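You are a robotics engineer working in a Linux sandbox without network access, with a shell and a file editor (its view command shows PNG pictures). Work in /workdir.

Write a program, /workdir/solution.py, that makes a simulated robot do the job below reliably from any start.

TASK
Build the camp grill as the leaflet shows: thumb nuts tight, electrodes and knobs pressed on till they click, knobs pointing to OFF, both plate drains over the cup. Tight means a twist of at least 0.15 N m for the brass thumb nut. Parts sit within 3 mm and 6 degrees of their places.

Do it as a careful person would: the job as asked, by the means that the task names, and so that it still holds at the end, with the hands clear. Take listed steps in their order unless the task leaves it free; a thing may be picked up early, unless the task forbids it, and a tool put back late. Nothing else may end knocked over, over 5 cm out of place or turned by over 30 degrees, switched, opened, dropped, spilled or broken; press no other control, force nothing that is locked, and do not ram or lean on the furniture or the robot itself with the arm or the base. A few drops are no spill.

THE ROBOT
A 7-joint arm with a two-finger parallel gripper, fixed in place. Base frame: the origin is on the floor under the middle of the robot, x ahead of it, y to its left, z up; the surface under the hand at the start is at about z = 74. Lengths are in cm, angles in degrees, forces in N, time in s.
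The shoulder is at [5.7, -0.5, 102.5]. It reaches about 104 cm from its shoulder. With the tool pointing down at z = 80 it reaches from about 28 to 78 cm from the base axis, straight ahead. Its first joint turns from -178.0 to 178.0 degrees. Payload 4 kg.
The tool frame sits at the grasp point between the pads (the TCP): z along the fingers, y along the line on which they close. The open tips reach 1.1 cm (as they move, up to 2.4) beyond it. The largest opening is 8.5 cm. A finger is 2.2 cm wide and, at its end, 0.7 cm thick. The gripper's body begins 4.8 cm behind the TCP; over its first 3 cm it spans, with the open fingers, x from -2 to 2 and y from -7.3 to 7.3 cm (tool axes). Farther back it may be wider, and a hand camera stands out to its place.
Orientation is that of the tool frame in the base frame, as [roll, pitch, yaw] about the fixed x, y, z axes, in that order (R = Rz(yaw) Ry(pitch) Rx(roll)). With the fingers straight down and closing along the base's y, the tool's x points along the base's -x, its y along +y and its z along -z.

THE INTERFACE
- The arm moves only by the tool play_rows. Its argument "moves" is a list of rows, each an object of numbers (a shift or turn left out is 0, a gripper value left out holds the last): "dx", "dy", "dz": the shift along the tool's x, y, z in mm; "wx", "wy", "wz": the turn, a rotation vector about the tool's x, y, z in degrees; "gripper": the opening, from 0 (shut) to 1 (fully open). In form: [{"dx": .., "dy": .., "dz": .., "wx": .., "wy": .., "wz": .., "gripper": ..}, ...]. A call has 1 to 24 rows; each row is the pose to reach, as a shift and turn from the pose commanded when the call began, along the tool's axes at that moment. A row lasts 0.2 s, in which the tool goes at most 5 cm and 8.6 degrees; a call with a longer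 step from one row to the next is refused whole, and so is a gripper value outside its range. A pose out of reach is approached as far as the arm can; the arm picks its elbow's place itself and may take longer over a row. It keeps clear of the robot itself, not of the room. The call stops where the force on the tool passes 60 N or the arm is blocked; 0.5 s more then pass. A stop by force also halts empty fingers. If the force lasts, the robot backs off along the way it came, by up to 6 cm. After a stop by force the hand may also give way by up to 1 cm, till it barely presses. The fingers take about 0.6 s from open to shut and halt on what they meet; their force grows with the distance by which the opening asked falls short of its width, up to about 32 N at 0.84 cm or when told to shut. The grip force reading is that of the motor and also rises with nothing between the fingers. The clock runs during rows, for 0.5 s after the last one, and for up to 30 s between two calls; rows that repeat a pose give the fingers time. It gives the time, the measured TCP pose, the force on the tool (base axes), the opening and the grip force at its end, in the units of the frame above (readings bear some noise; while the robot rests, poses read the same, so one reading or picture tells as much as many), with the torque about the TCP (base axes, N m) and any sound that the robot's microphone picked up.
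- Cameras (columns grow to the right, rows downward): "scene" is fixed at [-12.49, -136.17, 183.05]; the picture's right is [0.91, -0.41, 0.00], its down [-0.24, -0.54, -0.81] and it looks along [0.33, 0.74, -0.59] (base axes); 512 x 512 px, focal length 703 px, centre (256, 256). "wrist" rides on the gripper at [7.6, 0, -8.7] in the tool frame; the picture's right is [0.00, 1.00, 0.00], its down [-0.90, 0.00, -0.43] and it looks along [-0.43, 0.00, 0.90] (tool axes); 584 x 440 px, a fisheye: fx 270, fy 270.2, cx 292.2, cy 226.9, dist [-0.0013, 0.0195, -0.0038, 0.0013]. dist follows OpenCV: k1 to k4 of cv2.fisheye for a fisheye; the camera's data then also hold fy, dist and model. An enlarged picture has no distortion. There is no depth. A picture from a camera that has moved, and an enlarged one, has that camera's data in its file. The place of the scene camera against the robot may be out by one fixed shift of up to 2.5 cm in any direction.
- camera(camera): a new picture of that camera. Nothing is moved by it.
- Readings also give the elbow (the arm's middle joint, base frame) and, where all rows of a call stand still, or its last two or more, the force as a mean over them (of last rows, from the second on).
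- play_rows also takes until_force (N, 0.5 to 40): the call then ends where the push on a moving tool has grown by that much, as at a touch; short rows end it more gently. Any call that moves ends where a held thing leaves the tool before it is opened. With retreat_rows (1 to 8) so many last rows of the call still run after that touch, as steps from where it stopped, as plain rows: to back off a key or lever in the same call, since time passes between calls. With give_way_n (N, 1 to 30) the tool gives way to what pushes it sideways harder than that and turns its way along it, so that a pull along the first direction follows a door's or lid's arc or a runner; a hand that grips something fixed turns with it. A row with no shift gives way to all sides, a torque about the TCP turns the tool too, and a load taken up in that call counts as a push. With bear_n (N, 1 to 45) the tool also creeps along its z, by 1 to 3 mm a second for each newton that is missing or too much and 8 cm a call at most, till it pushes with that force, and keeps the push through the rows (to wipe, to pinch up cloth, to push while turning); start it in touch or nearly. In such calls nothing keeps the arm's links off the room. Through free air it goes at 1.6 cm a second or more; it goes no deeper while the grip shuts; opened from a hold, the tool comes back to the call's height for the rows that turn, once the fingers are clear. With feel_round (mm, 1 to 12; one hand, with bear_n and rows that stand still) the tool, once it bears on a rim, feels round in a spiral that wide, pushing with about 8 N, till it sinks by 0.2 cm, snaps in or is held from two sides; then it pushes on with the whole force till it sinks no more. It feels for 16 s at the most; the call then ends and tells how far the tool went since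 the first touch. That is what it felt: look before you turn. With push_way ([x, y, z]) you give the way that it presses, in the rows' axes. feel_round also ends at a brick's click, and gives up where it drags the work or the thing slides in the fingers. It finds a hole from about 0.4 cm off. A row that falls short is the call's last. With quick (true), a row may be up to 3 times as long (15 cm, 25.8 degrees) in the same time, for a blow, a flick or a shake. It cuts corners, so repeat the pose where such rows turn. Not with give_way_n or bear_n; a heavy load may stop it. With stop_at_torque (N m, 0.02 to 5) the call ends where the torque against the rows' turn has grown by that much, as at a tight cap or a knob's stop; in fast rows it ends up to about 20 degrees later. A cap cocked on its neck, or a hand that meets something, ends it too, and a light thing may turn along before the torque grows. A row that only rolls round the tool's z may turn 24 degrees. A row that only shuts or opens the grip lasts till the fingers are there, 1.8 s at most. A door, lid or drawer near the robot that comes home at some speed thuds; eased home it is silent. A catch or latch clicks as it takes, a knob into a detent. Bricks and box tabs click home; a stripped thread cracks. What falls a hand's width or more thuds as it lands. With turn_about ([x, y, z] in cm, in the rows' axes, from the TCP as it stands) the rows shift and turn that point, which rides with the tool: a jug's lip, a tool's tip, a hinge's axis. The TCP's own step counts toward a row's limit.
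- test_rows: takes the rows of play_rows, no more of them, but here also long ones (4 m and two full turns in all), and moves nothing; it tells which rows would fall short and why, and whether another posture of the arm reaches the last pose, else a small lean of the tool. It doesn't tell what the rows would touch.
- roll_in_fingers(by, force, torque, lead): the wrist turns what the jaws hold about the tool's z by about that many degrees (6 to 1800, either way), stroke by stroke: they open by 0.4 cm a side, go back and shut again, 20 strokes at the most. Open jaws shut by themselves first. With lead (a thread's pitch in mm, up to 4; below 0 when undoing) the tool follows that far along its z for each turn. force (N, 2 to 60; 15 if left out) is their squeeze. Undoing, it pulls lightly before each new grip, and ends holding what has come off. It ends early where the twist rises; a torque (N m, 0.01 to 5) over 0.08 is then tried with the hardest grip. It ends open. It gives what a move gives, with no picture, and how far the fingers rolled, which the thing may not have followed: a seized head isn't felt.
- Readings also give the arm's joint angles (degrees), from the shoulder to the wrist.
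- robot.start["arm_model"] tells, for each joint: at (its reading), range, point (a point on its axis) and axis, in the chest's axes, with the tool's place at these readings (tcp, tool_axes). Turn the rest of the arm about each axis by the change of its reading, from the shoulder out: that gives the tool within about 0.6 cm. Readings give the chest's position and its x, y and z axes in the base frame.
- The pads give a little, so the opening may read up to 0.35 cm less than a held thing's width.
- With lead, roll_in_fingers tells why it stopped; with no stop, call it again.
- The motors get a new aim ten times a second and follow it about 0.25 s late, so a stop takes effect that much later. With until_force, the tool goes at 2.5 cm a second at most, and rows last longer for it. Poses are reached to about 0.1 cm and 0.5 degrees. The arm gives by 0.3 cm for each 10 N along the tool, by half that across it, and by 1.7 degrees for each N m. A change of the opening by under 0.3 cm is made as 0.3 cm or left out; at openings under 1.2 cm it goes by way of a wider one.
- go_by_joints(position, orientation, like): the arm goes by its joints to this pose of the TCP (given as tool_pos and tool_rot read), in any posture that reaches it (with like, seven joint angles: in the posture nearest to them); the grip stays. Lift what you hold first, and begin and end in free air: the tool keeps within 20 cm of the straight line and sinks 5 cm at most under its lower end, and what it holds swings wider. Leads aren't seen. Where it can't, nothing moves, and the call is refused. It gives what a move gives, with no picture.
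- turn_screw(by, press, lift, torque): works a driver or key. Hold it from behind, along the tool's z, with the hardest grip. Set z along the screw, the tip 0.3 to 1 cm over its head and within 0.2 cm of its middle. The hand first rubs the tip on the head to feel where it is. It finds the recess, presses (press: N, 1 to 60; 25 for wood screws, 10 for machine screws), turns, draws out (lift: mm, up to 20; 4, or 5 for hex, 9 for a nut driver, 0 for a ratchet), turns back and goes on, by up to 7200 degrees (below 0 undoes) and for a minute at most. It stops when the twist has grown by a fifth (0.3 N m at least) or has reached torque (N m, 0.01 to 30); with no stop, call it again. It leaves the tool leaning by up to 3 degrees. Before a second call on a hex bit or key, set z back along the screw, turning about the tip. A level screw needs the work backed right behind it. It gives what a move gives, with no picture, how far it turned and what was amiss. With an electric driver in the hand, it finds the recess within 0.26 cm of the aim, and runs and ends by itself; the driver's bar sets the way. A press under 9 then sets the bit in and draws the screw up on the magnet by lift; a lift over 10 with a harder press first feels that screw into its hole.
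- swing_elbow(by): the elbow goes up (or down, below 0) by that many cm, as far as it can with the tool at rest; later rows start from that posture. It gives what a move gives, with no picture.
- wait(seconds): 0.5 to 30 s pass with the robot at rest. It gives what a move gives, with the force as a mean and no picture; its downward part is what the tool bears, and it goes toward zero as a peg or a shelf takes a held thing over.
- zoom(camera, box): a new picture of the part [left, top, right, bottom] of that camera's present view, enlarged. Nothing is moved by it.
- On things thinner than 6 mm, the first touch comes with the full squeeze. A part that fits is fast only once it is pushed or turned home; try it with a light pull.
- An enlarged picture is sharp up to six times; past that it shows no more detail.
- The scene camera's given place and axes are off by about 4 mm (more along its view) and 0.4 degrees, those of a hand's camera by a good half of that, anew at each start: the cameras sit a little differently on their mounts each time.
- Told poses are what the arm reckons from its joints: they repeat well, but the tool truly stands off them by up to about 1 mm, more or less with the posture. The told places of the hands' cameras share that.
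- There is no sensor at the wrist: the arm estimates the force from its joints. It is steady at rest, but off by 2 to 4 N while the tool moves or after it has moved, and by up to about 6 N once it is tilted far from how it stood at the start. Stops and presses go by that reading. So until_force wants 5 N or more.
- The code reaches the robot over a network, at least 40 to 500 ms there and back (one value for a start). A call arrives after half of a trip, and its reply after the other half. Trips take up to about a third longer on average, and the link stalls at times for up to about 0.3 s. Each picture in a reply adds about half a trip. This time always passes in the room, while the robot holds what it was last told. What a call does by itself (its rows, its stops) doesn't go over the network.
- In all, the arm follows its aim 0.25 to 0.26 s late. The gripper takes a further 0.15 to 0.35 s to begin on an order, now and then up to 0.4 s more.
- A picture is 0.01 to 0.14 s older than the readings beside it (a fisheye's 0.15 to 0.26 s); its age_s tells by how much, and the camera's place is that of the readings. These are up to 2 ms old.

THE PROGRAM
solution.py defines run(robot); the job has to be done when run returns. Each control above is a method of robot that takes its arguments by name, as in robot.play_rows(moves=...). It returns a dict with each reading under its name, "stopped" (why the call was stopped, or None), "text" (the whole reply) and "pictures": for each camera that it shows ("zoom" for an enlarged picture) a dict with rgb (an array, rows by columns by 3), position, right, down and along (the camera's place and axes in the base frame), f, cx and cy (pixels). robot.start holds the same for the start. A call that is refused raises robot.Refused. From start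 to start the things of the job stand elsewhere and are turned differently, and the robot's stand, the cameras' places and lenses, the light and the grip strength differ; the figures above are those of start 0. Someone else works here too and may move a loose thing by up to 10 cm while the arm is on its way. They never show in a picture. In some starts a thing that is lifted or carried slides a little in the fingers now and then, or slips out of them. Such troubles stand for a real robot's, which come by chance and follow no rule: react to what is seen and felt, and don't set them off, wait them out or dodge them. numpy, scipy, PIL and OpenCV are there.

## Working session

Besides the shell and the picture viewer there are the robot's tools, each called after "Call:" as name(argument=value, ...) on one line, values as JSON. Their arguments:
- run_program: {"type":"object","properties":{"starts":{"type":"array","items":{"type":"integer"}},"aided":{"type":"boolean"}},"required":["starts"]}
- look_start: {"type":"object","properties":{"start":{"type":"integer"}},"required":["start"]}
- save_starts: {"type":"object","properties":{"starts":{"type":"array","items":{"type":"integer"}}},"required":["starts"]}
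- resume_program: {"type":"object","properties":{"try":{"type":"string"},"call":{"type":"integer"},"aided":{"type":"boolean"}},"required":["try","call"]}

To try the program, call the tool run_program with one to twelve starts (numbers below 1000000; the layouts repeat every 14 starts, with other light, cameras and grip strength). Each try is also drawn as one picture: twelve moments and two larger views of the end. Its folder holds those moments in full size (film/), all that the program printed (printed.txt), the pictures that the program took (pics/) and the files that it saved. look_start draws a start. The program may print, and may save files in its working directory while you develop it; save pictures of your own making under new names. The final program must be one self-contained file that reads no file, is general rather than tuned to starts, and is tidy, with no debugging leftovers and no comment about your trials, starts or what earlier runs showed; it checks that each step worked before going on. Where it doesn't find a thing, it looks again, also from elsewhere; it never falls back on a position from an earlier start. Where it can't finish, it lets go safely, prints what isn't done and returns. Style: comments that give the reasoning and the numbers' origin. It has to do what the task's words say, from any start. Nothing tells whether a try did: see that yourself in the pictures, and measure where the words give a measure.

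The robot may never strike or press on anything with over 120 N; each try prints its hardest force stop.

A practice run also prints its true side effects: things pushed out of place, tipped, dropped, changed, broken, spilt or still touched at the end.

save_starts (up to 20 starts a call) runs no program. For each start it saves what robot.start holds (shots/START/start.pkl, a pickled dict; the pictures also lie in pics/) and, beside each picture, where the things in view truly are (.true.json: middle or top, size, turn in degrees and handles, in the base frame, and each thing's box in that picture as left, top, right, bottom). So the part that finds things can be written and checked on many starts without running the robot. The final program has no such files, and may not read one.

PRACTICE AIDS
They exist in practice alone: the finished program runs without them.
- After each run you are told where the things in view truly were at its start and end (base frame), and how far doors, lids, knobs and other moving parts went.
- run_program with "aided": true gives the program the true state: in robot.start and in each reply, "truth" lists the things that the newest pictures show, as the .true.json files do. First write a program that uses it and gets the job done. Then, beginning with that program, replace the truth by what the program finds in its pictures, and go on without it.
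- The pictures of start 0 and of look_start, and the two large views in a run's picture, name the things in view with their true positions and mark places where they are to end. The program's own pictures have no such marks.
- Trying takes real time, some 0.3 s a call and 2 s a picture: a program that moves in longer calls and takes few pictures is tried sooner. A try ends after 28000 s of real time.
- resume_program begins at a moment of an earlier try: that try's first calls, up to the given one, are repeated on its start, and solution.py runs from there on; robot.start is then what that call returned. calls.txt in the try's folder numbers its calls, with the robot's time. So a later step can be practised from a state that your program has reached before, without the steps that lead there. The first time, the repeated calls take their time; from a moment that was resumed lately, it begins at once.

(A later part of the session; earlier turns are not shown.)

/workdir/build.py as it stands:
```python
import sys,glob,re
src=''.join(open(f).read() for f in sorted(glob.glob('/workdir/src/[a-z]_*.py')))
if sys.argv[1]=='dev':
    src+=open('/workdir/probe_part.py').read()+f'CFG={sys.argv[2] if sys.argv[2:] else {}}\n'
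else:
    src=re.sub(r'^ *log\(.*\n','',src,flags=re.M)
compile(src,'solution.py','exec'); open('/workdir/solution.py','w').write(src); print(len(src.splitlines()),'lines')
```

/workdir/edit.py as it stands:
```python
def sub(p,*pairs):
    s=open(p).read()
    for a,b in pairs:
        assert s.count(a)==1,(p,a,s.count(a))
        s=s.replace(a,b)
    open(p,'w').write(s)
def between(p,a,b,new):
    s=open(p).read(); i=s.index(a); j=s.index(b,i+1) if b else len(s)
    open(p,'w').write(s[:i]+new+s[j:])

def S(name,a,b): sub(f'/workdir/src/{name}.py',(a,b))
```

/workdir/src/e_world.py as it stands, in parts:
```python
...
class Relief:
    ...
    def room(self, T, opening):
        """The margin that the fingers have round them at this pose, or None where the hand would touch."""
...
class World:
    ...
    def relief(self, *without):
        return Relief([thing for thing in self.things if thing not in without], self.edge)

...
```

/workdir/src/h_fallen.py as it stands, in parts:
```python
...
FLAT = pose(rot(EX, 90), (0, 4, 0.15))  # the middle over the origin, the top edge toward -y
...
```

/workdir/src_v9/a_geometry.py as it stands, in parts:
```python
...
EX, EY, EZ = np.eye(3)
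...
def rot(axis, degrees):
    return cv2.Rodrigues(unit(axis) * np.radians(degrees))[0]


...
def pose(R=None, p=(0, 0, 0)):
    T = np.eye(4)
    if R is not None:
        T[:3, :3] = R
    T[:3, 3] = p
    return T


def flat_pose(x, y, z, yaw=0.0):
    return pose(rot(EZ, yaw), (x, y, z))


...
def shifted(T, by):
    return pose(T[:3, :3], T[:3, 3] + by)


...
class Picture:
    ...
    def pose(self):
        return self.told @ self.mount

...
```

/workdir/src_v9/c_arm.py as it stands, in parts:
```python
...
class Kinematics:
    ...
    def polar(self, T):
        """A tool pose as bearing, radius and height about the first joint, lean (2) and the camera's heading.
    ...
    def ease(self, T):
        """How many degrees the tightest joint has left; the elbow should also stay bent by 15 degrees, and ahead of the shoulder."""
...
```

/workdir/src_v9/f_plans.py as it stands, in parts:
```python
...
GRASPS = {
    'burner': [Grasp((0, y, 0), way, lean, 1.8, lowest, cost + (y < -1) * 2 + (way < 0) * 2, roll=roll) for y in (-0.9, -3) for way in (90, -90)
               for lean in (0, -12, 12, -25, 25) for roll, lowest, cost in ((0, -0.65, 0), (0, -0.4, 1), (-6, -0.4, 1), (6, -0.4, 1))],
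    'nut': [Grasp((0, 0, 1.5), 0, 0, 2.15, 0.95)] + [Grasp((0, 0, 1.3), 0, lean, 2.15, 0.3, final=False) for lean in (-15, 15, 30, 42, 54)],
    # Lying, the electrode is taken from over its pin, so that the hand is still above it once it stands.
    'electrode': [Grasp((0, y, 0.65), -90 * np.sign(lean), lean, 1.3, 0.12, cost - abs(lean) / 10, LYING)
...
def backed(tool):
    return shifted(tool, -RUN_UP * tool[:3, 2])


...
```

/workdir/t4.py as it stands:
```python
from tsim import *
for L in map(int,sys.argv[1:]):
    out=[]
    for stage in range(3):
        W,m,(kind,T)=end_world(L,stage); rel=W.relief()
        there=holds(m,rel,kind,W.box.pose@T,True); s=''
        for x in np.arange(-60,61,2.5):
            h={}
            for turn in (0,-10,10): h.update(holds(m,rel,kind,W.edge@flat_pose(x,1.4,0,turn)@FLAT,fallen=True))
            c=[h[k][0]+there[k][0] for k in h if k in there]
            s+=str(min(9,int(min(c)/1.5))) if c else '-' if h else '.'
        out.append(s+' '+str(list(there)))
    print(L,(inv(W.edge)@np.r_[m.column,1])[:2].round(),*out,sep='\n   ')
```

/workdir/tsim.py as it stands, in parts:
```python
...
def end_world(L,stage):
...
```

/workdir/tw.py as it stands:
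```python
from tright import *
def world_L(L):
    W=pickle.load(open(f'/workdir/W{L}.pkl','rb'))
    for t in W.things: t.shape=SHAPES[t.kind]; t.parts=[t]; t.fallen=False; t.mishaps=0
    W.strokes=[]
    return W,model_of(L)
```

View /workdir/pics/m.jpg

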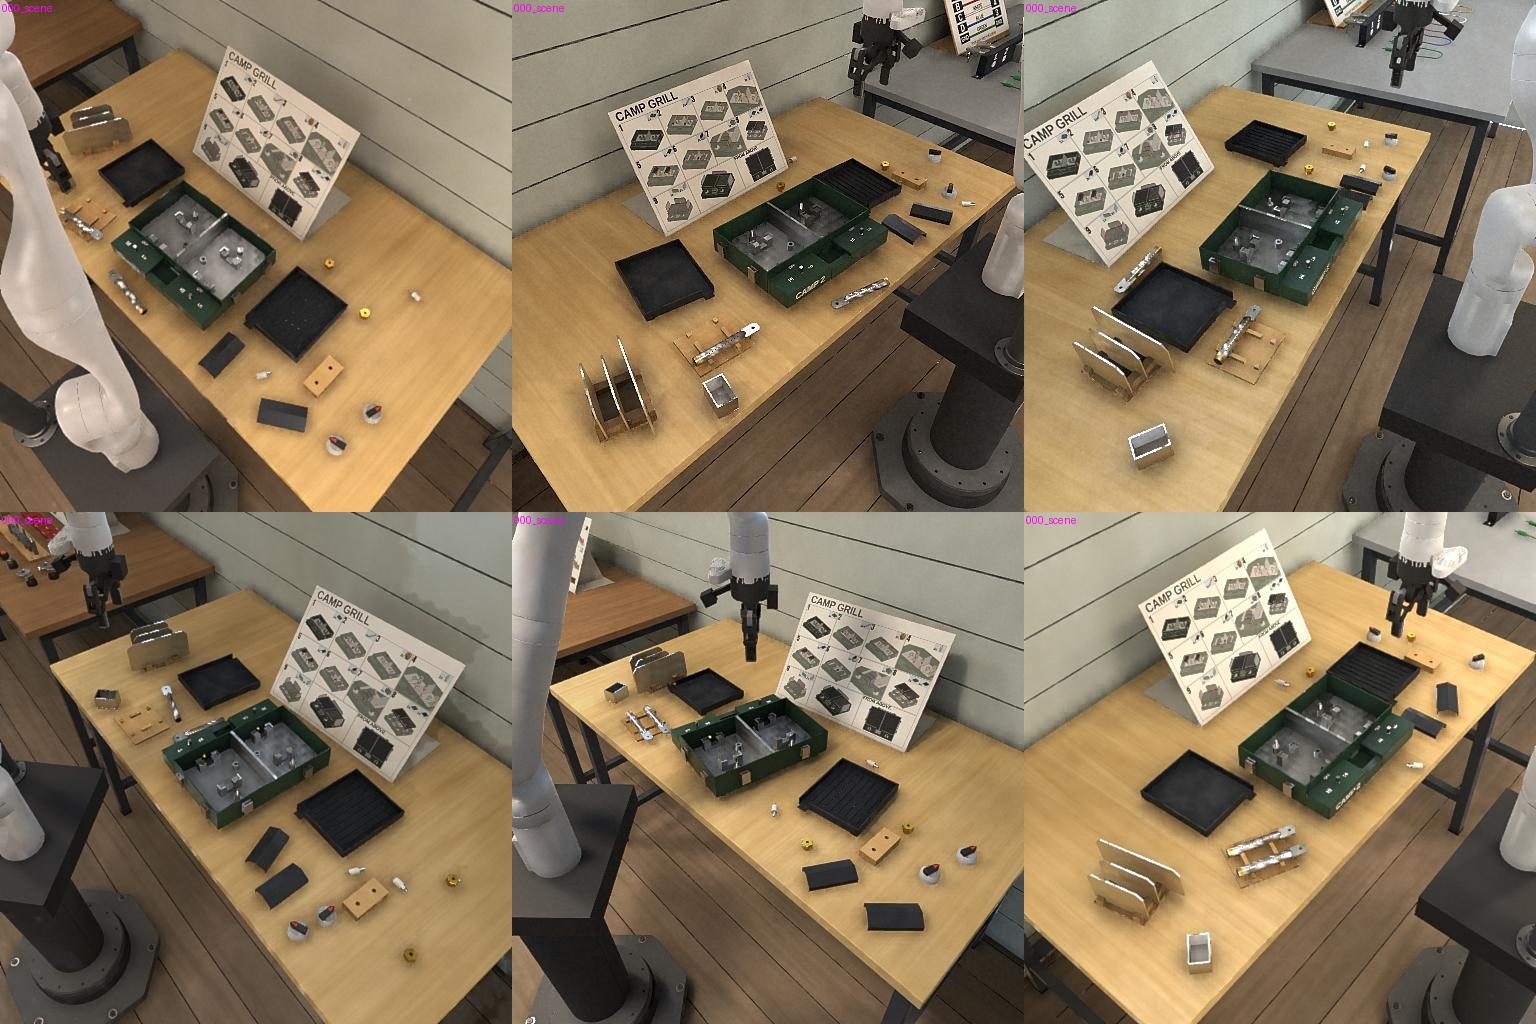

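```bash
cd /workdir && cat > e8.py <<'E'
from edit import *
S('e_world',"[(-68, 0, 0), (68, 0, 0), (68, -45, 0), (-68, -45, 0)]","[(-82, 0, 0), (82, 0, 0), (82, -45, 0), (-82, -45, 0)]")
E
export PYTHONPATH=.:$PYTHONPATH; python3 e8.py; python3 t4.py 12 3; python3 - <<'E'
from tsim import *
W,m,(kind,T)=end_world(12,0); rel=W.relief()
for x in (-5,55,60):
  place=W.edge@flat_pose(x,1.4,0)@FLAT
  for g in GRASPS[kind]:
    for k in range(2):
        tool=place@pose(rot(EZ,180*k))@g.pose
        print(x,k,m.polar(tool).round(),round(m.ease(tool)),round(m.ease(shifted(tool,7*EZ))),rel.room(tool,g.gap),rel.room(backed(tool),g.gap),round(tool[2,2],2))
E
```

```text
12
   [ 25. -16.]
   ..99887666665555555555769....................6755 [0, 1, 2, 3, 4]
   ..9999766666666555555576-....................6755 [0, 1, 2]
   ..99887666665555555555769....................6755 [0, 1, 2, 3, 4]
3
   [ 25. -16.]
   ..99886666665555555555879....................8865 [0, 1, 2, 3, 4]
   ..9999766666666555555587-....................7865 [0, 1, 2]
   ..99886666655555555555879....................8865 [0, 1, 2, 3, 4]
-5 0 [  67.   33.   74.  -83.  -36. -156.] -114 -112 None None -0.0
-5 1 [ 67.  33.  74. -83. -36.  24.] 33 31 None None -0.0
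-5 0 [  68.   34.   74.  -89.  -11. -173.] -101 -100 None None -0.0
-5 1 [ 66.  32.  74. -70. -57.  39.] 27 18 None None -0.0
-5 0 [  66.   32.   74.  -70.  -57. -141.] -130 -129 None None -0.0
-5 1 [ 68.  34.  74. -89. -11.   7.] 26 24 0.4 0.8 -0.0
-5 0 [ 69.  36.  74. -89.  14. 171.] 5 5 0.4 0.8 -0.0
-5 1 [ 65.  30.  74. -51. -74.  55.] -57 -55 None None 0.0
-5 0 [ 69.  36.  74. -85.  29. 161.] 9 8 0.4 0.8 -0.0
-5 1 [ 64.  30.  74. -37. -82.  66.] -44 -39 None None 0.0
55 0 [-66.  33.  74.  82. -36. -24.] 34 31 None None -0.0
55 1 [-66.  33.  74.  82. -36. 156.] -115 -113 None None -0.0
55 0 [-65.  31.  74.  69. -57. -40.] 27 18 None None -0.0
55 1 [-67.  34.  74.  89. -12. 172.] -102 -100 None None -0.0
55 0 [-67.  34.  74.  89. -12.  -8.] 26 25 0.8 0.8 -0.0
55 1 [-65.  31.  74.  69. -57. 140.] -130 -130 None None -0.0
55 0 [-64.  30.  74.  51. -74. -56.] -57 -55 None None -0.0
55 1 [ -68.   35.   74.   89.   13. -172.] 4 4 0.8 None 0.0
55 0 [-63.  29.  74.  36. -82. -66.] -43 -38 None None -0.0
55 1 [ -69.   36.   74.   85.   29. -161.] 9 8 None None 0.0
60 0 [-69.  37.  74.  84. -32. -21.] 29 28 0.8 0.8 -0.0
60 1 [-69.  37.  74.  84. -32. 159.] -108 -106 None None -0.0
60 0 [-69.  36.  74.  73. -53. -36.] 28 24 None None -0.0
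60 1 [-70.  38.  74.  90.  -7. 175.] -95 -94 0.8 0.8 -0.0
60 0 [-70.  38.  74.  90.  -7.  -5.] 21 20 0.8 0.8 -0.0
60 1 [-69.  36.  74.  73. -53. 144.] -124 -122 None None -0.0
60 0 [-68.  34.  74.  55. -71. -52.] -63 -63 None None -0.0
60 1 [ -71.   40.   74.   88.   17. -169.] 7 7 None None 0.0
60 0 [-67.  34.  74.  41. -80. -63.] -49 -46 None None -0.0
60 1 [ -71.   41.   74.   84.   33. -159.] 2 2 None None 0.0
```

```bash
cd /workdir && export PYTHONPATH=.:$PYTHONPATH OMP_NUM_THREADS=1; (timeout 200 python3 tsim.py 3 12 12 > o1.txt 2>&1 &  timeout 200 python3 tsim.py 4 12 12 > o2.txt 2>&1; wait); cat o1.txt o2.txt; python3 build.py dev "{}"; cp -r src src_v9b
```

```text
12 back r63 S8 S2 S2 S5 S2 S8 S5 t10 t10 t4 t4 PLAN 12 overlap 0.21 28s
12 side r53 t10 t9 t4 PLAN 13  5s
12 side r77 S5 t9 t4 PLAN 15  6s
12 back r60 S12 S12 t10 t10 t3 t4 PLAN 12  13s
12 side r52 t10 t10 t5 PLAN 14  5s
12 side r59 S2 S2 S5 S3 S3 S3 S3 S5 S2 S2 S3 S3 S3 S3 S12 S2 t10 t4 PLAN 15 overlap 0.46 47s
12 back r61 t2 S12 t3 S2 S5 t10 t10 t3 t4 PLAN 14 overlap 0.14 21s
12 side r37 S12 t10 t9 t4 PLAN 14  8s
12 side r70 t10 t3 S5 S2 S2 t5 PLAN 15 overlap 0.12 14s
12 back r75 S2 S2 S3 S3 S3 S2 S2 S3 S3 S5 t10 t5 PLAN 16 overlap 0.33 33s
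12 side r48 t10 t10 t4 PLAN 14  5s
12 side r78 S8 S12 t4 t4 PLAN 15  9s
2713 lines
```

```bash
cd /workdir && ls && cat build.py && wc -l src/*.py solution.py && tail -30 solution.py
```

```text
W0.pkl
W1.pkl
W10.pkl
W11.pkl
W12.pkl
W13.pkl
W2.pkl
W3.pkl
W4.pkl
W5.pkl
W6.pkl
W7.pkl
W8.pkl
W9.pkl
__pycache__
anom.py
base.py
box_fit.pkl
build.py
cal14.pkl
dev.py
drops.py
e1.py
e2.py
e3.py
e4.py
e5.py
e6.py
e7.py
e8.py
edit.py
f.sh
fixed.pkl
harness.py
lg.sh
mbox.py
mont.py
mparts.py
o1.txt
o2.txt
old_kin.py
pics
probe1.py
probe2.py
probe3.py
probe4.py
probe5.py
probe6.py
probe7.py
probe8.py
probe_drop.py
probe_part.py
runs
shots
solution.py
src
src_v1
src_v2
src_v3
src_v4
src_v5
src_v6
src_v7
src_v8
src_v9
src_v9b
start0
t.py
t0.py
t1.py
t2.py
t3.py
t4.py
t87.py
tcd.py
tcd2.py
tfake.py
tfind.py
tfits.py
tguard.py
tlast.py
tmap.py
tpad.py
tpad2.py
tpad3.py
tpad4.py
tpad5.py
tph.py
tplan.py
track.py
track2.py
tri.py
tright.py
troute.py
tsearch.py
tsight.py
tsim.py
tslip.py
tsr.py
tsurv.py
tsurv2.py
tsurv3.py
tsurv4.py
ttab.py
ttow.py
ttow2.py
tw.py
view.py
vs.py
world0.pkl
world1.pkl
world10.pkl
world11.pkl
world12.pkl
world13.pkl
world2.pkl
world3.pkl
world4.pkl
world5.pkl
world6.pkl
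world7.pkl
world8.pkl
world9.pkl
import sys,glob,re
src=''.join(open(f).read() for f in sorted(glob.glob('/workdir/src/[a-z]_*.py')))
if sys.argv[1]=='dev':
    src+=open('/workdir/probe_part.py').read()+f'CFG={sys.argv[2] if sys.argv[2:] else {}}\n'
else:
    src=re.sub(r'^ *log\(.*\n','',src,flags=re.M)
compile(src,'solution.py','exec'); open('/workdir/solution.py','w').write(src); print(len(src.splitlines()),'lines')
   417 src/a_geometry.py
   159 src/b_shapes.py
   173 src/c_arm.py
   318 src/d_finder.py
   204 src/e_world.py
   196 src/f_plans.py
   190 src/g_search.py
   220 src/h_fallen.py
   708 src/i_job.py
    18 src/z_run.py
  2713 solution.py
  5316 total
def tolerant(robot,chance):
    job=Job(robot); job.survey()
    for step,places in STEPS.items():
        places=list(places); digit=str(2+ALL.index(step))
        while places:
            ARMED[0]=digit in chance; log('==',step,len(places))
            try: job.persist(dict(places),job.fill_one,places)
            except (Trouble,robot.Refused) as e:
                print('GAVE UP',step,e); log('GAVE UP',step,str(e)); job.attempt(job.free_hand); break
            except Exception:
                traceback.print_exc(); log('CRASH',traceback.format_exc()); job.attempt(job.free_hand); break
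    for kind in job.homes: job.persist((),job.put_back,kind)
    for kind in ('cradle','block') if 'P' in chance else ():
        s=job.world.all(kind)[0]; home=s.pose; relief=job.world.relief(s)
        away=[shifted(home,5*towards(a))@flat_pose(0,0,0,t) for a in range(0,360,30) for t in (25,-25,0)]
        away=[T for T in away if fits_in(relief,kind,T) and job.world.on_table(apply(T,s.shape.corners),-1).all()]
        for T in away[:1]+[home]:
            job.homes[kind]=T; log('PUT',kind,(T-s.pose)[:2,3]); job.persist((),job.put_back,kind); log('  ended',(T-s.pose)[:2,3],rotvec(T@inv(s.pose))[2])
    job.rise(12)
def run(robot):
    global P,TRIES
    globals()['print']=lambda *a,**k: None if a[0]=='Done:' else __import__('builtins').print(*a,**k)
    P=Proxy(robot); t0=time.time(); only,chance=CFG.get(START,CFG.get('*',((),'')))
    for i,k in list(enumerate(STEPS)):
        if only and str(i+2) not in only: del STEPS[k]
    if only: TRIES=4
    try: tolerant(P,chance) if only else _run(P)
    except Exception: traceback.print_exc()
    print('calls',P.n,'real',round(time.time()-t0),'cpu',round(time.process_time()))
CFG={}
```

Call:
run_program(starts=[90,91,92,93,94,95,96,97,98,99,100,101])

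```text
start 90: the program ran to its end; ended at 1156 s after 541 calls; force stops 0; side effects: none; picture: runs/049_start90/film.png
truly, at the start (base frame, cm): green fire box middle [48.6, -6.6, 77.7], turned -90.0 degrees; burner tube middle [72.0, 14.6, 74.9], turned 1.0 degrees; heat tent middle [41.4, -28.9, 75.1], turned -90.0 degrees; flat cooking plate middle [58.8, 19.7, 75.3], turned -93.0 degrees; burner tube middle [44.7, 20.0, 75.5], turned 180.0 degrees; heat tent middle [41.2, -35.5, 75.1], turned -90.0 degrees; ribbed cooking plate middle [70.9, -41.3, 75.3], turned -95.0 degrees; side wind guard middle [59.8, 38.4, 78.6], turned -5.0 degrees; side wind guard middle [59.5, 34.9, 78.6], turned -5.0 degrees; back wind guard middle [59.3, 31.4, 78.6], turned -5.0 degrees; drip cup middle [45.4, 44.8, 75.8], turned -128.0 degrees; brass thumb nut middle [58.8, -58.4, 75.0], turned -111.0 degrees; spark electrode middle [43.2, -42.0, 74.6], turned 95.0 degrees; grey gas knob middle [36.0, -42.5, 75.4], turned 76.0 degrees; brass thumb nut middle [55.4, -34.9, 75.0], turned -167.0 degrees; spark electrode middle [46.4, -54.6, 74.6], turned -79.0 degrees
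truly, at the end (base frame, cm): green fire box middle [48.6, -6.6, 77.7], turned -90.0 degrees; flat cooking plate middle [50.3, 1.1, 82.1], turned -90.0 degrees; ribbed cooking plate middle [50.4, -14.3, 82.1], turned -90.0 degrees; side wind guard middle [51.1, -22.5, 82.0], turned 0.0 degrees; side wind guard middle [50.9, 9.3, 82.0], turned 1.0 degrees; back wind guard middle [60.7, -6.6, 82.0], turned -90.0 degrees; drip cup middle [39.6, -6.7, 79.2], turned -89.0 degrees; grey gas knob middle [38.8, 2.5, 81.2], turned -89.0 degrees; grey gas knob middle [38.9, -15.9, 81.2], turned -89.0 degrees; burner block middle [42.1, 21.6, 74.7], turned -90.0 degrees; leaflet middle [88.2, -4.4, 87.3], turned -90.0 degrees; guard block middle [59.5, 34.7, 75.0], turned -95.0 degrees
The grill is built.
calls 541 real 1372 cpu 94

start 91: the program ran to its end; ended at 1262 s after 609 calls; force stops 0; side effects: none; picture: runs/049_start91/film.png
truly, at the start (base frame, cm): green fire box middle [48.2, 1.7, 77.7], turned -94.0 degrees; burner tube middle [31.3, 12.1, 74.9], turned -178.0 degrees; heat tent middle [36.9, -21.5, 75.1], turned -79.0 degrees; flat cooking plate middle [56.4, 29.4, 75.3], turned -96.0 degrees; burner tube middle [36.1, 51.4, 74.9], turned -116.0 degrees; heat tent middle [34.7, -33.2, 75.1], turned 172.0 degrees; ribbed cooking plate middle [56.1, -25.5, 75.3], turned -91.0 degrees; side wind guard middle [52.5, 48.2, 78.6], turned 0.0 degrees; side wind guard middle [52.5, 44.7, 78.6], turned 0.0 degrees; back wind guard middle [52.5, 41.2, 78.6], turned 0.0 degrees; drip cup middle [36.2, 39.2, 75.8], turned -45.0 degrees; brass thumb nut middle [61.4, -54.0, 75.0], turned -100.0 degrees; spark electrode middle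 [45.0, -49.1, 74.6], turned 99.0 degrees; grey gas knob middle [37.3, -44.4, 75.4], turned 82.0 degrees; brass thumb nut middle [40.8, -31.0, 75.0], turned 167.0 degrees; spark electrode middle [58.5, -49.5, 74.6], turned 140.0 degrees
truly, at the end (base frame, cm): green fire box middle [48.2, 1.7, 77.7], turned -94.0 degrees; flat cooking plate middle [50.6, 9.3, 82.1], turned -94.0 degrees; ribbed cooking plate middle [49.5, -6.0, 82.1], turned -94.0 degrees; side wind guard middle [49.5, -14.5, 82.0], turned -4.0 degrees; side wind guard middle [51.9, 17.6, 82.0], turned -4.0 degrees; back wind guard middle [60.2, 0.9, 82.0], turned 86.0 degrees; drip cup middle [39.3, 2.3, 79.2], turned -94.0 degrees; grey gas knob middle [37.9, -6.8, 81.2], turned -94.0 degrees; grey gas knob middle [39.2, 11.6, 81.2], turned -95.0 degrees; burner block middle [36.5, 27.0, 74.7], turned -90.0 degrees; leaflet middle [86.0, -4.5, 87.3], turned -88.0 degrees; guard block middle [52.5, 44.5, 75.0], turned -90.0 degrees
[234] TROUBLE the fingers missed the electrode t 550.10 z 76.65 F (0.40 -0.90 2.
[242] TROUBLE the electrode is not where it was t 563.60 z 82.89 F (-1.40 -0.50 
The grill is built.
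calls 609 real 1502 cpu 123

start 92: the program ran to its end; ended at 1197 s after 564 calls; force stops 0; side effects: none; picture: runs/049_start92/film.png
truly, at the start (base frame, cm): green fire box middle [49.9, -1.1, 77.7], turned -92.0 degrees; burner tube middle [47.3, 30.2, 74.9], turned -171.0 degrees; heat tent middle [37.0, -29.8, 75.1], turned -24.0 degrees; flat cooking plate middle [60.8, 27.7, 75.3], turned 177.0 degrees; burner tube middle [38.9, 30.8, 75.5], turned -172.0 degrees; heat tent middle [49.6, -53.5, 75.1], turned 178.0 degrees; ribbed cooking plate middle [53.1, -30.8, 75.3], turned -88.0 degrees; side wind guard middle [52.5, 48.2, 78.6], turned 0.0 degrees; side wind guard middle [52.5, 44.7, 78.6], turned 0.0 degrees; back wind guard middle [52.5, 41.2, 78.6], turned 0.0 degrees; drip cup middle [54.0, 57.2, 75.8], turned -93.0 degrees; brass thumb nut middle [69.2, -26.5, 75.0], turned -17.0 degrees; spark electrode middle [62.0, -47.2, 74.6], turned 179.0 degrees; grey gas knob middle [67.5, -36.4, 75.4], turned 92.0 degrees; brass thumb nut middle [80.9, -39.7, 75.0], turned 101.0 degrees; spark electrode middle [66.2, -12.7, 74.6], turned -150.0 degrees
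truly, at the end (base frame, cm): green fire box middle [49.9, -1.0, 77.7], turned -92.0 degrees; flat cooking plate middle [52.0, 6.6, 82.1], turned -92.0 degrees; ribbed cooking plate middle [51.6, -8.7, 82.1], turned -92.0 degrees; side wind guard middle [51.9, -17.0, 82.0], turned -2.0 degrees; side wind guard middle [52.9, 15.0, 82.0], turned -2.0 degrees; back wind guard middle [61.6, -1.3, 82.0], turned 88.0 degrees; drip cup middle [41.0, -0.7, 79.2], turned -92.0 degrees; grey gas knob middle [40.4, 8.4, 81.2], turned -92.0 degrees; grey gas knob middle [39.9, -9.9, 81.2], turned -92.0 degrees; leaflet middle [86.0, 4.5, 87.3], turned -88.0 degrees; burner block middle [36.2, 32.0, 74.7], turned -82.0 degrees
The grill is built.
calls 564 real 1514 cpu 102

start 93: the program ran to its end; ended at 1365 s after 547 calls; force stops 0; side effects: none; picture: runs/049_start93/film.png
truly, at the start (base frame, cm): green fire box middle [51.6, 3.4, 77.7], turned -90.0 degrees; burner tube middle [41.6, 33.2, 75.5], turned 155.0 degrees; heat tent middle [40.2, -18.4, 75.1], turned -89.0 degrees; flat cooking plate middle [64.0, 29.8, 75.3], turned -87.0 degrees; burner tube middle [46.1, 31.0, 75.5], turned 155.0 degrees; heat tent middle [39.9, -28.8, 75.1], turned -148.0 degrees; ribbed cooking plate middle [58.0, -25.2, 75.3], turned -88.0 degrees; side wind guard middle [56.1, 58.1, 78.6], turned 14.0 degrees; side wind guard middle [56.9, 54.7, 78.6], turned 14.0 degrees; back wind guard middle [57.8, 51.4, 78.6], turned 14.0 degrees; drip cup middle [38.5, 56.0, 75.8], turned 136.0 degrees; brass thumb nut middle [59.4, -43.8, 75.0], turned -77.0 degrees; spark electrode middle [73.6, -8.9, 74.6], turned -173.0 degrees; grey gas knob middle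 [41.3, -45.6, 75.4], turned -25.0 degrees; brass thumb nut middle [70.8, -15.9, 75.0], turned 67.0 degrees; spark electrode middle [34.4, -5.8, 74.6], turned 28.0 degrees
truly, at the end (base frame, cm): green fire box middle [51.6, 3.4, 77.7], turned -90.0 degrees; flat cooking plate middle [53.4, 11.1, 82.1], turned -90.0 degrees; ribbed cooking plate middle [53.4, -4.4, 82.1], turned -90.0 degrees; side wind guard middle [54.2, -12.7, 82.0], turned -180.0 degrees; side wind guard middle [54.0, 19.3, 82.0], turned 0.0 degrees; back wind guard middle [63.7, 3.4, 82.0], turned 90.0 degrees; drip cup middle [42.6, 3.3, 79.2], turned 90.0 degrees; grey gas knob middle [41.9, -5.9, 81.2], turned -90.0 degrees; grey gas knob middle [41.8, 12.5, 81.2], turned -90.0 degrees; burner block middle [44.6, 33.5, 74.7], turned -115.0 degrees; leaflet middle [88.6, -6.3, 87.3], turned -89.0 degrees
[309] TROUBLE the tent is not where it was t 825.80 z 83.31 F (0.40 0.90 2.60) T
[317] TROUBLE the tent is not where it was t 838.80 z 86.33 F (-1.70 -0.50 1.30)
The grill is built.
calls 547 real 1517 cpu 116

start 94: the program ran to its end; ended at 1092 s after 526 calls; force stops 0; side effects: none; picture: runs/049_start94/film.png
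truly, at the start (base frame, cm): green fire box middle [46.6, 3.7, 77.7], turned -85.0 degrees; burner tube middle [28.4, 12.5, 74.9], turned 1.0 degrees; heat tent middle [32.3, -21.3, 75.1], turned 173.0 degrees; flat cooking plate middle [50.7, 33.9, 75.3], turned 79.0 degrees; burner tube middle [33.8, 30.0, 75.5], turned -175.0 degrees; heat tent middle [38.5, -49.4, 75.1], turned -72.0 degrees; ribbed cooking plate middle [49.6, -24.2, 75.3], turned -96.0 degrees; side wind guard middle [47.8, 55.6, 78.6], turned 4.0 degrees; side wind guard middle [48.1, 52.2, 78.6], turned 4.0 degrees; back wind guard middle [48.4, 48.7, 78.6], turned 4.0 degrees; drip cup middle [31.5, 45.8, 75.8], turned -162.0 degrees; brass thumb nut middle [64.2, -19.2, 75.0], turned 47.0 degrees; spark electrode middle [34.1, -31.1, 74.6], turned 173.0 degrees; grey gas knob middle [30.0, -37.7, 75.4], turned -145.0 degrees; brass thumb nut middle [69.3, -34.0, 75.0], turned -68.0 degrees; spark electrode middle [73.2, -37.9, 74.6], turned 180.0 degrees
truly, at the end (base frame, cm): green fire box middle [46.6, 3.7, 77.7], turned -85.0 degrees; flat cooking plate middle [47.9, 11.6, 82.1], turned -85.0 degrees; ribbed cooking plate middle [49.1, -3.8, 82.1], turned -85.0 degrees; side wind guard middle [47.7, 20.0, 82.0], turned -175.0 degrees; side wind guard middle [50.3, -11.9, 82.0], turned 5.0 degrees; back wind guard middle [58.5, 4.7, 82.0], turned 95.0 degrees; drip cup middle [37.6, 3.0, 79.2], turned 95.0 degrees; grey gas knob middle [36.2, 12.1, 81.2], turned -85.0 degrees; grey gas knob middle [37.7, -6.3, 81.2], turned -85.0 degrees; leaflet middle [76.6, 11.3, 87.3], turned -88.0 degrees; burner block middle [31.1, 31.3, 74.7], turned -85.0 degrees
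The grill is built.
calls 526 real 1264 cpu 87

start 95: the program ran to its end; ended at 1500 s after 632 calls; force stops 0; side effects: none; picture: runs/049_start95/film.png
truly, at the start (base frame, cm): green fire box middle [54.1, 22.8, 77.7], turned -179.0 degrees; burner tube middle [33.4, 14.8, 74.9], turned 4.0 degrees; heat tent middle [35.3, 1.0, 75.1], turned -84.0 degrees; flat cooking plate middle [53.2, 46.6, 75.3], turned 85.0 degrees; burner tube middle [37.3, 47.4, 75.5], turned -173.0 degrees; heat tent middle [42.2, -33.5, 75.1], turned 68.0 degrees; ribbed cooking plate middle [54.0, -10.4, 75.3], turned -87.0 degrees; side wind guard middle [44.0, 67.1, 78.6], turned 11.0 degrees; side wind guard middle [44.6, 63.7, 78.6], turned 11.0 degrees; back wind guard middle [45.3, 60.2, 78.6], turned 11.0 degrees; drip cup middle [58.6, 72.6, 75.8], turned 79.0 degrees; brass thumb nut middle [55.7, 5.3, 75.0], turned 149.0 degrees; spark electrode middle [63.3, -32.1, 74.6], turned 134.0 degrees; grey gas knob middle [35.5, -11.3, 75.4], turned -130.0 degrees; brass thumb nut middle [36.9, -19.9, 75.0], turned -43.0 degrees; spark electrode middle [67.8, 1.0, 74.6], turned 144.0 degrees
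truly, at the end (base frame, cm): green fire box middle [54.1, 22.8, 77.7], turned -179.0 degrees; flat cooking plate middle [61.9, 21.1, 82.1], turned -179.0 degrees; ribbed cooking plate middle [46.4, 20.7, 82.1], turned -178.0 degrees; side wind guard middle [70.0, 20.7, 82.0], turned 91.0 degrees; side wind guard middle [38.0, 19.9, 82.0], turned -89.0 degrees; back wind guard middle [54.3, 10.9, 82.0], turned -179.0 degrees; drip cup middle [53.9, 31.8, 79.2], turned -178.0 degrees; grey gas knob middle [63.0, 32.7, 81.2], turned -179.0 degrees; grey gas knob middle [44.6, 32.3, 81.2], turned -179.0 degrees; burner block middle [34.6, 48.7, 74.7], turned -83.0 degrees
[491] TROUBLE it slipped out of the fingers t 1157.80 z 85.86 F (-0.90 -0.50 2.2
The grill is built.
calls 632 real 1842 cpu 150

start 96: the program ran to its end; ended at 1279 s after 606 calls; force stops 0; side effects: none; picture: runs/049_start96/film.png
truly, at the start (base frame, cm): green fire box middle [42.8, 23.5, 77.7], turned -87.0 degrees; burner tube middle [28.8, 50.8, 75.5], turned -172.0 degrees; heat tent middle [30.3, 1.2, 75.1], turned -86.0 degrees; flat cooking plate middle [49.7, 53.9, 75.3], turned -93.0 degrees; burner tube middle [25.4, 27.9, 74.9], turned -4.0 degrees; heat tent middle [30.3, -16.8, 75.1], turned -147.0 degrees; ribbed cooking plate middle [48.3, -3.8, 75.3], turned -88.0 degrees; side wind guard middle [51.5, 76.4, 78.6], turned -24.0 degrees; side wind guard middle [50.0, 73.2, 78.6], turned -24.0 degrees; back wind guard middle [48.6, 70.0, 78.6], turned -24.0 degrees; drip cup middle [33.0, 65.9, 75.8], turned 106.0 degrees; brass thumb nut middle [59.3, -14.8, 75.0], turned -60.0 degrees; spark electrode middle [33.7, -8.4, 74.6], turned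 -27.0 degrees; grey gas knob middle [43.3, -29.4, 75.4], turned -107.0 degrees; brass thumb nut middle [63.8, -0.8, 75.0], turned 148.0 degrees; spark electrode middle [71.7, -19.9, 74.6], turned 84.0 degrees
truly, at the end (base frame, cm): green fire box middle [42.8, 23.5, 77.7], turned -88.0 degrees; flat cooking plate middle [44.3, 31.3, 82.1], turned -88.0 degrees; ribbed cooking plate middle [44.9, 15.9, 82.1], turned -88.0 degrees; side wind guard middle [44.6, 39.4, 82.0], turned 2.0 degrees; side wind guard middle [46.0, 7.5, 82.0], turned -178.0 degrees; back wind guard middle [54.9, 24.0, 82.0], turned 92.0 degrees; drip cup middle [33.8, 23.1, 79.2], turned 93.0 degrees; grey gas knob middle [33.4, 13.9, 81.2], turned -87.0 degrees; grey gas knob middle [32.7, 32.3, 81.2], turned -87.0 degrees; guard block middle [49.8, 73.1, 75.0], turned -114.0 degrees; burner block middle [31.1, 52.8, 74.7], turned -82.0 degrees
[46] TROUBLE the hand cannot get at the burner t 108.80 z 83.79 F (2.10 0.30 -1.
[406] TROUBLE it slipped out of the fingers t 899.10 z 87.56 F (1.20 0.10 3.70) 
The grill is built.
calls 606 real 1525 cpu 136

start 97: the program ran to its end; ended at 1455 s after 677 calls; force stops 0; side effects: none; picture: runs/049_start97/film.png
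truly, at the start (base frame, cm): green fire box middle [50.1, 26.4, 77.7], turned -137.0 degrees; burner tube middle [26.9, 45.8, 74.9], turned 28.0 degrees; heat tent middle [57.6, 4.8, 75.1], turned -25.0 degrees; flat cooking plate middle [38.4, 56.0, 75.3], turned 131.0 degrees; burner tube middle [36.4, 36.8, 74.9], turned 128.0 degrees; heat tent middle [61.3, -3.1, 75.1], turned -45.0 degrees; ribbed cooking plate middle [73.8, 15.7, 75.3], turned -47.0 degrees; side wind guard middle [15.5, 68.7, 78.6], turned 35.0 degrees; side wind guard middle [17.5, 65.8, 78.6], turned 35.0 degrees; back wind guard middle [19.5, 63.0, 78.6], turned 35.0 degrees; drip cup middle [10.1, 43.9, 75.8], turned 3.0 degrees; brass thumb nut middle [94.3, 2.1, 75.0], turned 116.0 degrees; spark electrode middle [84.4, 0.1, 74.6], turned -46.0 degrees; grey gas knob middle [70.2, -8.2, 75.4], turned -45.0 degrees; brass thumb nut middle [85.1, -13.8, 75.0], turned -172.0 degrees; spark electrode middle [75.9, 2.1, 74.6], turned 22.0 degrees
truly, at the end (base frame, cm): green fire box middle [50.1, 26.4, 77.7], turned -137.0 degrees; flat cooking plate middle [57.0, 30.2, 82.1], turned -137.0 degrees; ribbed cooking plate middle [45.7, 19.6, 82.1], turned -137.0 degrees; side wind guard middle [63.4, 35.5, 82.0], turned -47.0 degrees; side wind guard middle [40.0, 13.5, 82.0], turned -47.0 degrees; back wind guard middle [58.4, 17.6, 82.0], turned 43.0 degrees; drip cup middle [44.0, 32.8, 79.2], turned -137.0 degrees; grey gas knob middle [36.7, 27.2, 81.2], turned -137.0 degrees; grey gas knob middle [50.1, 39.8, 81.2], turned -137.0 degrees; burner block middle [20.9, 37.8, 74.7], turned -45.0 degrees
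[368] TROUBLE it slipped out of the fingers t 874.70 z 82.15 F (-0.70 0.50 -1.00
[569] TROUBLE the flat plate does not go into its place t 1232.20 z 85.42 F (0.0
The grill is built.
calls 677 real 1855 cpu 146

start 98: the program ran to its end; ended at 1589 s after 673 calls; force stops 0; side effects: none; picture: runs/049_start98/film.png
truly, at the start (base frame, cm): green fire box middle [43.0, 5.0, 77.7], turned -90.0 degrees; burner tube middle [26.4, 6.8, 74.9], turned -11.0 degrees; heat tent middle [33.0, -16.9, 75.1], turned -78.0 degrees; flat cooking plate middle [55.4, 33.3, 75.3], turned -84.0 degrees; burner tube middle [38.5, 33.6, 75.5], turned -176.0 degrees; heat tent middle [42.9, -46.3, 75.1], turned -10.0 degrees; ribbed cooking plate middle [66.3, -34.7, 75.3], turned 45.0 degrees; side wind guard middle [49.2, 55.3, 78.6], turned -17.0 degrees; side wind guard middle [48.2, 51.9, 78.6], turned -17.0 degrees; back wind guard middle [47.2, 48.6, 78.6], turned -17.0 degrees; drip cup middle [30.3, 54.8, 75.8], turned 116.0 degrees; brass thumb nut middle [34.9, -24.5, 75.0], turned 135.0 degrees; spark electrode middle [45.1, -15.0, 74.6], turned -176.0 degrees; grey gas knob middle [28.0, -28.6, 75.4], turned -50.0 degrees; brass thumb nut middle [61.9, 4.7, 75.0], turned -63.0 degrees; spark electrode middle [59.9, -10.3, 74.6], turned -27.0 degrees
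truly, at the end (base frame, cm): green fire box middle [43.0, 5.0, 77.7], turned -90.0 degrees; flat cooking plate middle [44.9, 12.7, 82.1], turned -90.0 degrees; ribbed cooking plate middle [44.9, -2.7, 82.1], turned -90.0 degrees; side wind guard middle [45.6, -11.1, 82.0], turned 0.0 degrees; side wind guard middle [45.5, 20.8, 82.0], turned 0.0 degrees; back wind guard middle [55.1, 4.9, 82.0], turned 90.0 degrees; drip cup middle [34.0, 5.0, 79.2], turned 90.0 degrees; grey gas knob middle [33.3, 14.2, 81.2], turned -90.0 degrees; grey gas knob middle [33.3, -4.2, 81.2], turned -90.0 degrees; burner block middle [36.0, 35.1, 74.7], turned -86.0 degrees; leaflet middle [79.0, 10.1, 87.3], turned -91.0 degrees; guard block middle [48.1, 51.7, 75.0], turned -107.0 degrees
[477] TROUBLE it slipped out of the fingers t 1121.30 z 92.83 F (-1.10 -0.20 -0.
The grill is built.
calls 673 real 1837 cpu 175

start 99: the program ran to its end; ended at 1194 s after 538 calls; force stops 0; side effects: none; picture: runs/049_start99/film.png
truly, at the start (base frame, cm): green fire box middle [42.8, 34.2, 77.7], turned -147.0 degrees; burner tube middle [13.1, 42.8, 75.5], turned -145.0 degrees; heat tent middle [70.2, -12.4, 75.1], turned -90.0 degrees; flat cooking plate middle [28.4, 61.2, 75.3], turned -139.0 degrees; burner tube middle [17.1, 45.7, 75.5], turned -145.0 degrees; heat tent middle [59.7, -3.6, 75.1], turned -77.0 degrees; ribbed cooking plate middle [65.5, 16.9, 75.3], turned -38.0 degrees; side wind guard middle [10.1, 71.2, 78.6], turned 45.0 degrees; side wind guard middle [12.6, 68.7, 78.6], turned 45.0 degrees; back wind guard middle [15.1, 66.3, 78.6], turned 45.0 degrees; drip cup middle [3.1, 58.7, 75.8], turned 59.0 degrees; brass thumb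 nut middle [55.7, 3.3, 75.0], turned -36.0 degrees; spark electrode middle [49.1, 13.0, 74.6], turned -94.0 degrees; grey gas knob middle [87.3, 1.2, 75.4], turned -66.0 degrees; brass thumb nut middle [76.9, 7.8, 75.0], turned -74.0 degrees; spark electrode middle [73.1, 28.8, 74.6], turned -44.0 degrees
truly, at the end (base frame, cm): green fire box middle [42.8, 34.1, 77.7], turned -147.0 degrees; flat cooking plate middle [50.3, 36.9, 82.1], turned -147.0 degrees; ribbed cooking plate middle [37.5, 28.3, 82.1], turned -147.0 degrees; side wind guard middle [30.9, 23.3, 82.0], turned -57.0 degrees; side wind guard middle [57.4, 40.8, 82.0], turned 124.0 degrees; back wind guard middle [49.5, 24.1, 82.0], turned 34.0 degrees; drip cup middle [37.9, 41.6, 79.2], turned 33.0 degrees; grey gas knob middle [29.8, 37.2, 81.2], turned -147.0 degrees; grey gas knob middle [45.2, 47.3, 81.2], turned -147.0 degrees; burner block middle [14.2, 45.6, 74.7], turned -55.0 degrees
The grill is built.
calls 538 real 1412 cpu 97

start 100: the program ran to its end; ended at 1183 s after 478 calls; force stops 0; side effects: none; picture: runs/049_start100/film.png
truly, at the start (base frame, cm): green fire box middle [48.1, 9.2, 77.7], turned -87.0 degrees; burner tube middle [32.4, 37.8, 75.5], turned 172.0 degrees; heat tent middle [33.8, -17.6, 75.1], turned -120.0 degrees; flat cooking plate middle [53.7, 36.7, 75.3], turned -93.0 degrees; burner tube middle [37.4, 37.1, 75.5], turned 172.0 degrees; heat tent middle [36.6, -30.8, 75.1], turned -179.0 degrees; ribbed cooking plate middle [52.7, -20.1, 75.3], turned -94.0 degrees; side wind guard middle [47.5, 57.6, 78.6], turned 25.0 degrees; side wind guard middle [49.0, 54.5, 78.6], turned 25.0 degrees; back wind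 guard middle [50.5, 51.3, 78.6], turned 25.0 degrees; drip cup middle [34.0, 62.1, 75.8], turned 105.0 degrees; brass thumb nut middle [74.5, -16.5, 75.0], turned -91.0 degrees; spark electrode middle [77.7, -11.1, 74.6], turned 10.0 degrees; grey gas knob middle [56.5, -35.8, 75.4], turned -132.0 degrees; brass thumb nut middle [66.0, -38.3, 75.0], turned -32.0 degrees; spark electrode middle [29.4, -33.1, 74.6], turned 81.0 degrees
truly, at the end (base frame, cm): green fire box middle [48.1, 9.2, 77.7], turned -87.0 degrees; flat cooking plate middle [49.5, 17.1, 82.1], turned -86.0 degrees; ribbed cooking plate middle [50.4, 1.6, 82.1], turned -87.0 degrees; side wind guard middle [49.6, 25.5, 82.0], turned 3.0 degrees; side wind guard middle [51.5, -6.5, 82.0], turned 3.0 degrees; back wind guard middle [60.2, 9.9, 82.0], turned 93.0 degrees; drip cup middle [39.2, 8.7, 79.2], turned 93.0 degrees; grey gas knob middle [38.9, -0.5, 81.2], turned -87.0 degrees; grey gas knob middle [37.8, 17.8, 81.2], turned -87.0 degrees; burner block middle [35.1, 39.0, 74.7], turned -98.0 degrees; leaflet middle [83.6, 21.5, 87.3], turned -89.0 degrees
The grill is built.
calls 478 real 1376 cpu 78

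start 101: the program ran to its end; ended at 1135 s after 547 calls; force stops 0; side effects: none; picture: runs/049_start101/film.png
truly, at the start (base frame, cm): green fire box middle [43.6, 23.7, 77.7], turned -93.0 degrees; burner tube middle [33.8, 53.9, 75.5], turned 173.0 degrees; heat tent middle [30.9, 1.1, 75.1], turned -96.0 degrees; flat cooking plate middle [56.0, 52.1, 75.3], turned -103.0 degrees; burner tube middle [24.7, 25.5, 74.9], turned -14.0 degrees; heat tent middle [29.7, -9.0, 75.1], turned -68.0 degrees; ribbed cooking plate middle [49.0, -4.2, 75.3], turned -96.0 degrees; side wind guard middle [38.5, 78.4, 78.6], turned -17.0 degrees; side wind guard middle [37.5, 75.1, 78.6], turned -17.0 degrees; back wind guard middle [36.4, 71.8, 78.6], turned -17.0 degrees; drip cup middle [25.9, 62.2, 75.8], turned 167.0 degrees; brass thumb nut middle [63.3, 9.9, 75.0], turned -58.0 degrees; spark electrode middle [25.2, -18.8, 74.6], turned -135.0 degrees; grey gas knob middle [43.7, -32.2, 75.4], turned 123.0 degrees; brass thumb nut middle [50.2, -17.8, 75.0], turned 152.0 degrees; spark electrode middle [71.0, -2.3, 74.6], turned 93.0 degrees
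truly, at the end (base frame, cm): green fire box middle [43.6, 23.7, 77.7], turned -93.0 degrees; flat cooking plate middle [45.8, 31.3, 82.1], turned -93.0 degrees; ribbed cooking plate middle [45.1, 16.0, 82.1], turned -93.0 degrees; side wind guard middle [46.8, 39.7, 82.0], turned -3.0 degrees; side wind guard middle [45.4, 7.5, 82.0], turned 177.0 degrees; back wind guard middle [55.7, 23.2, 82.0], turned 87.0 degrees; drip cup middle [34.6, 24.2, 79.2], turned 87.0 degrees; grey gas knob middle [34.3, 33.4, 81.2], turned -93.0 degrees; grey gas knob middle [33.4, 15.0, 81.2], turned -93.0 degrees; guard block middle [37.6, 74.8, 75.0], turned -107.0 degrees; burner block middle [36.5, 55.1, 74.7], turned -97.0 degrees
[46] TROUBLE the hand cannot get at the burner t 109.90 z 83.90 F (-0.20 -1.60 -
The grill is built.
calls 547 real 1311 cpu 89
```

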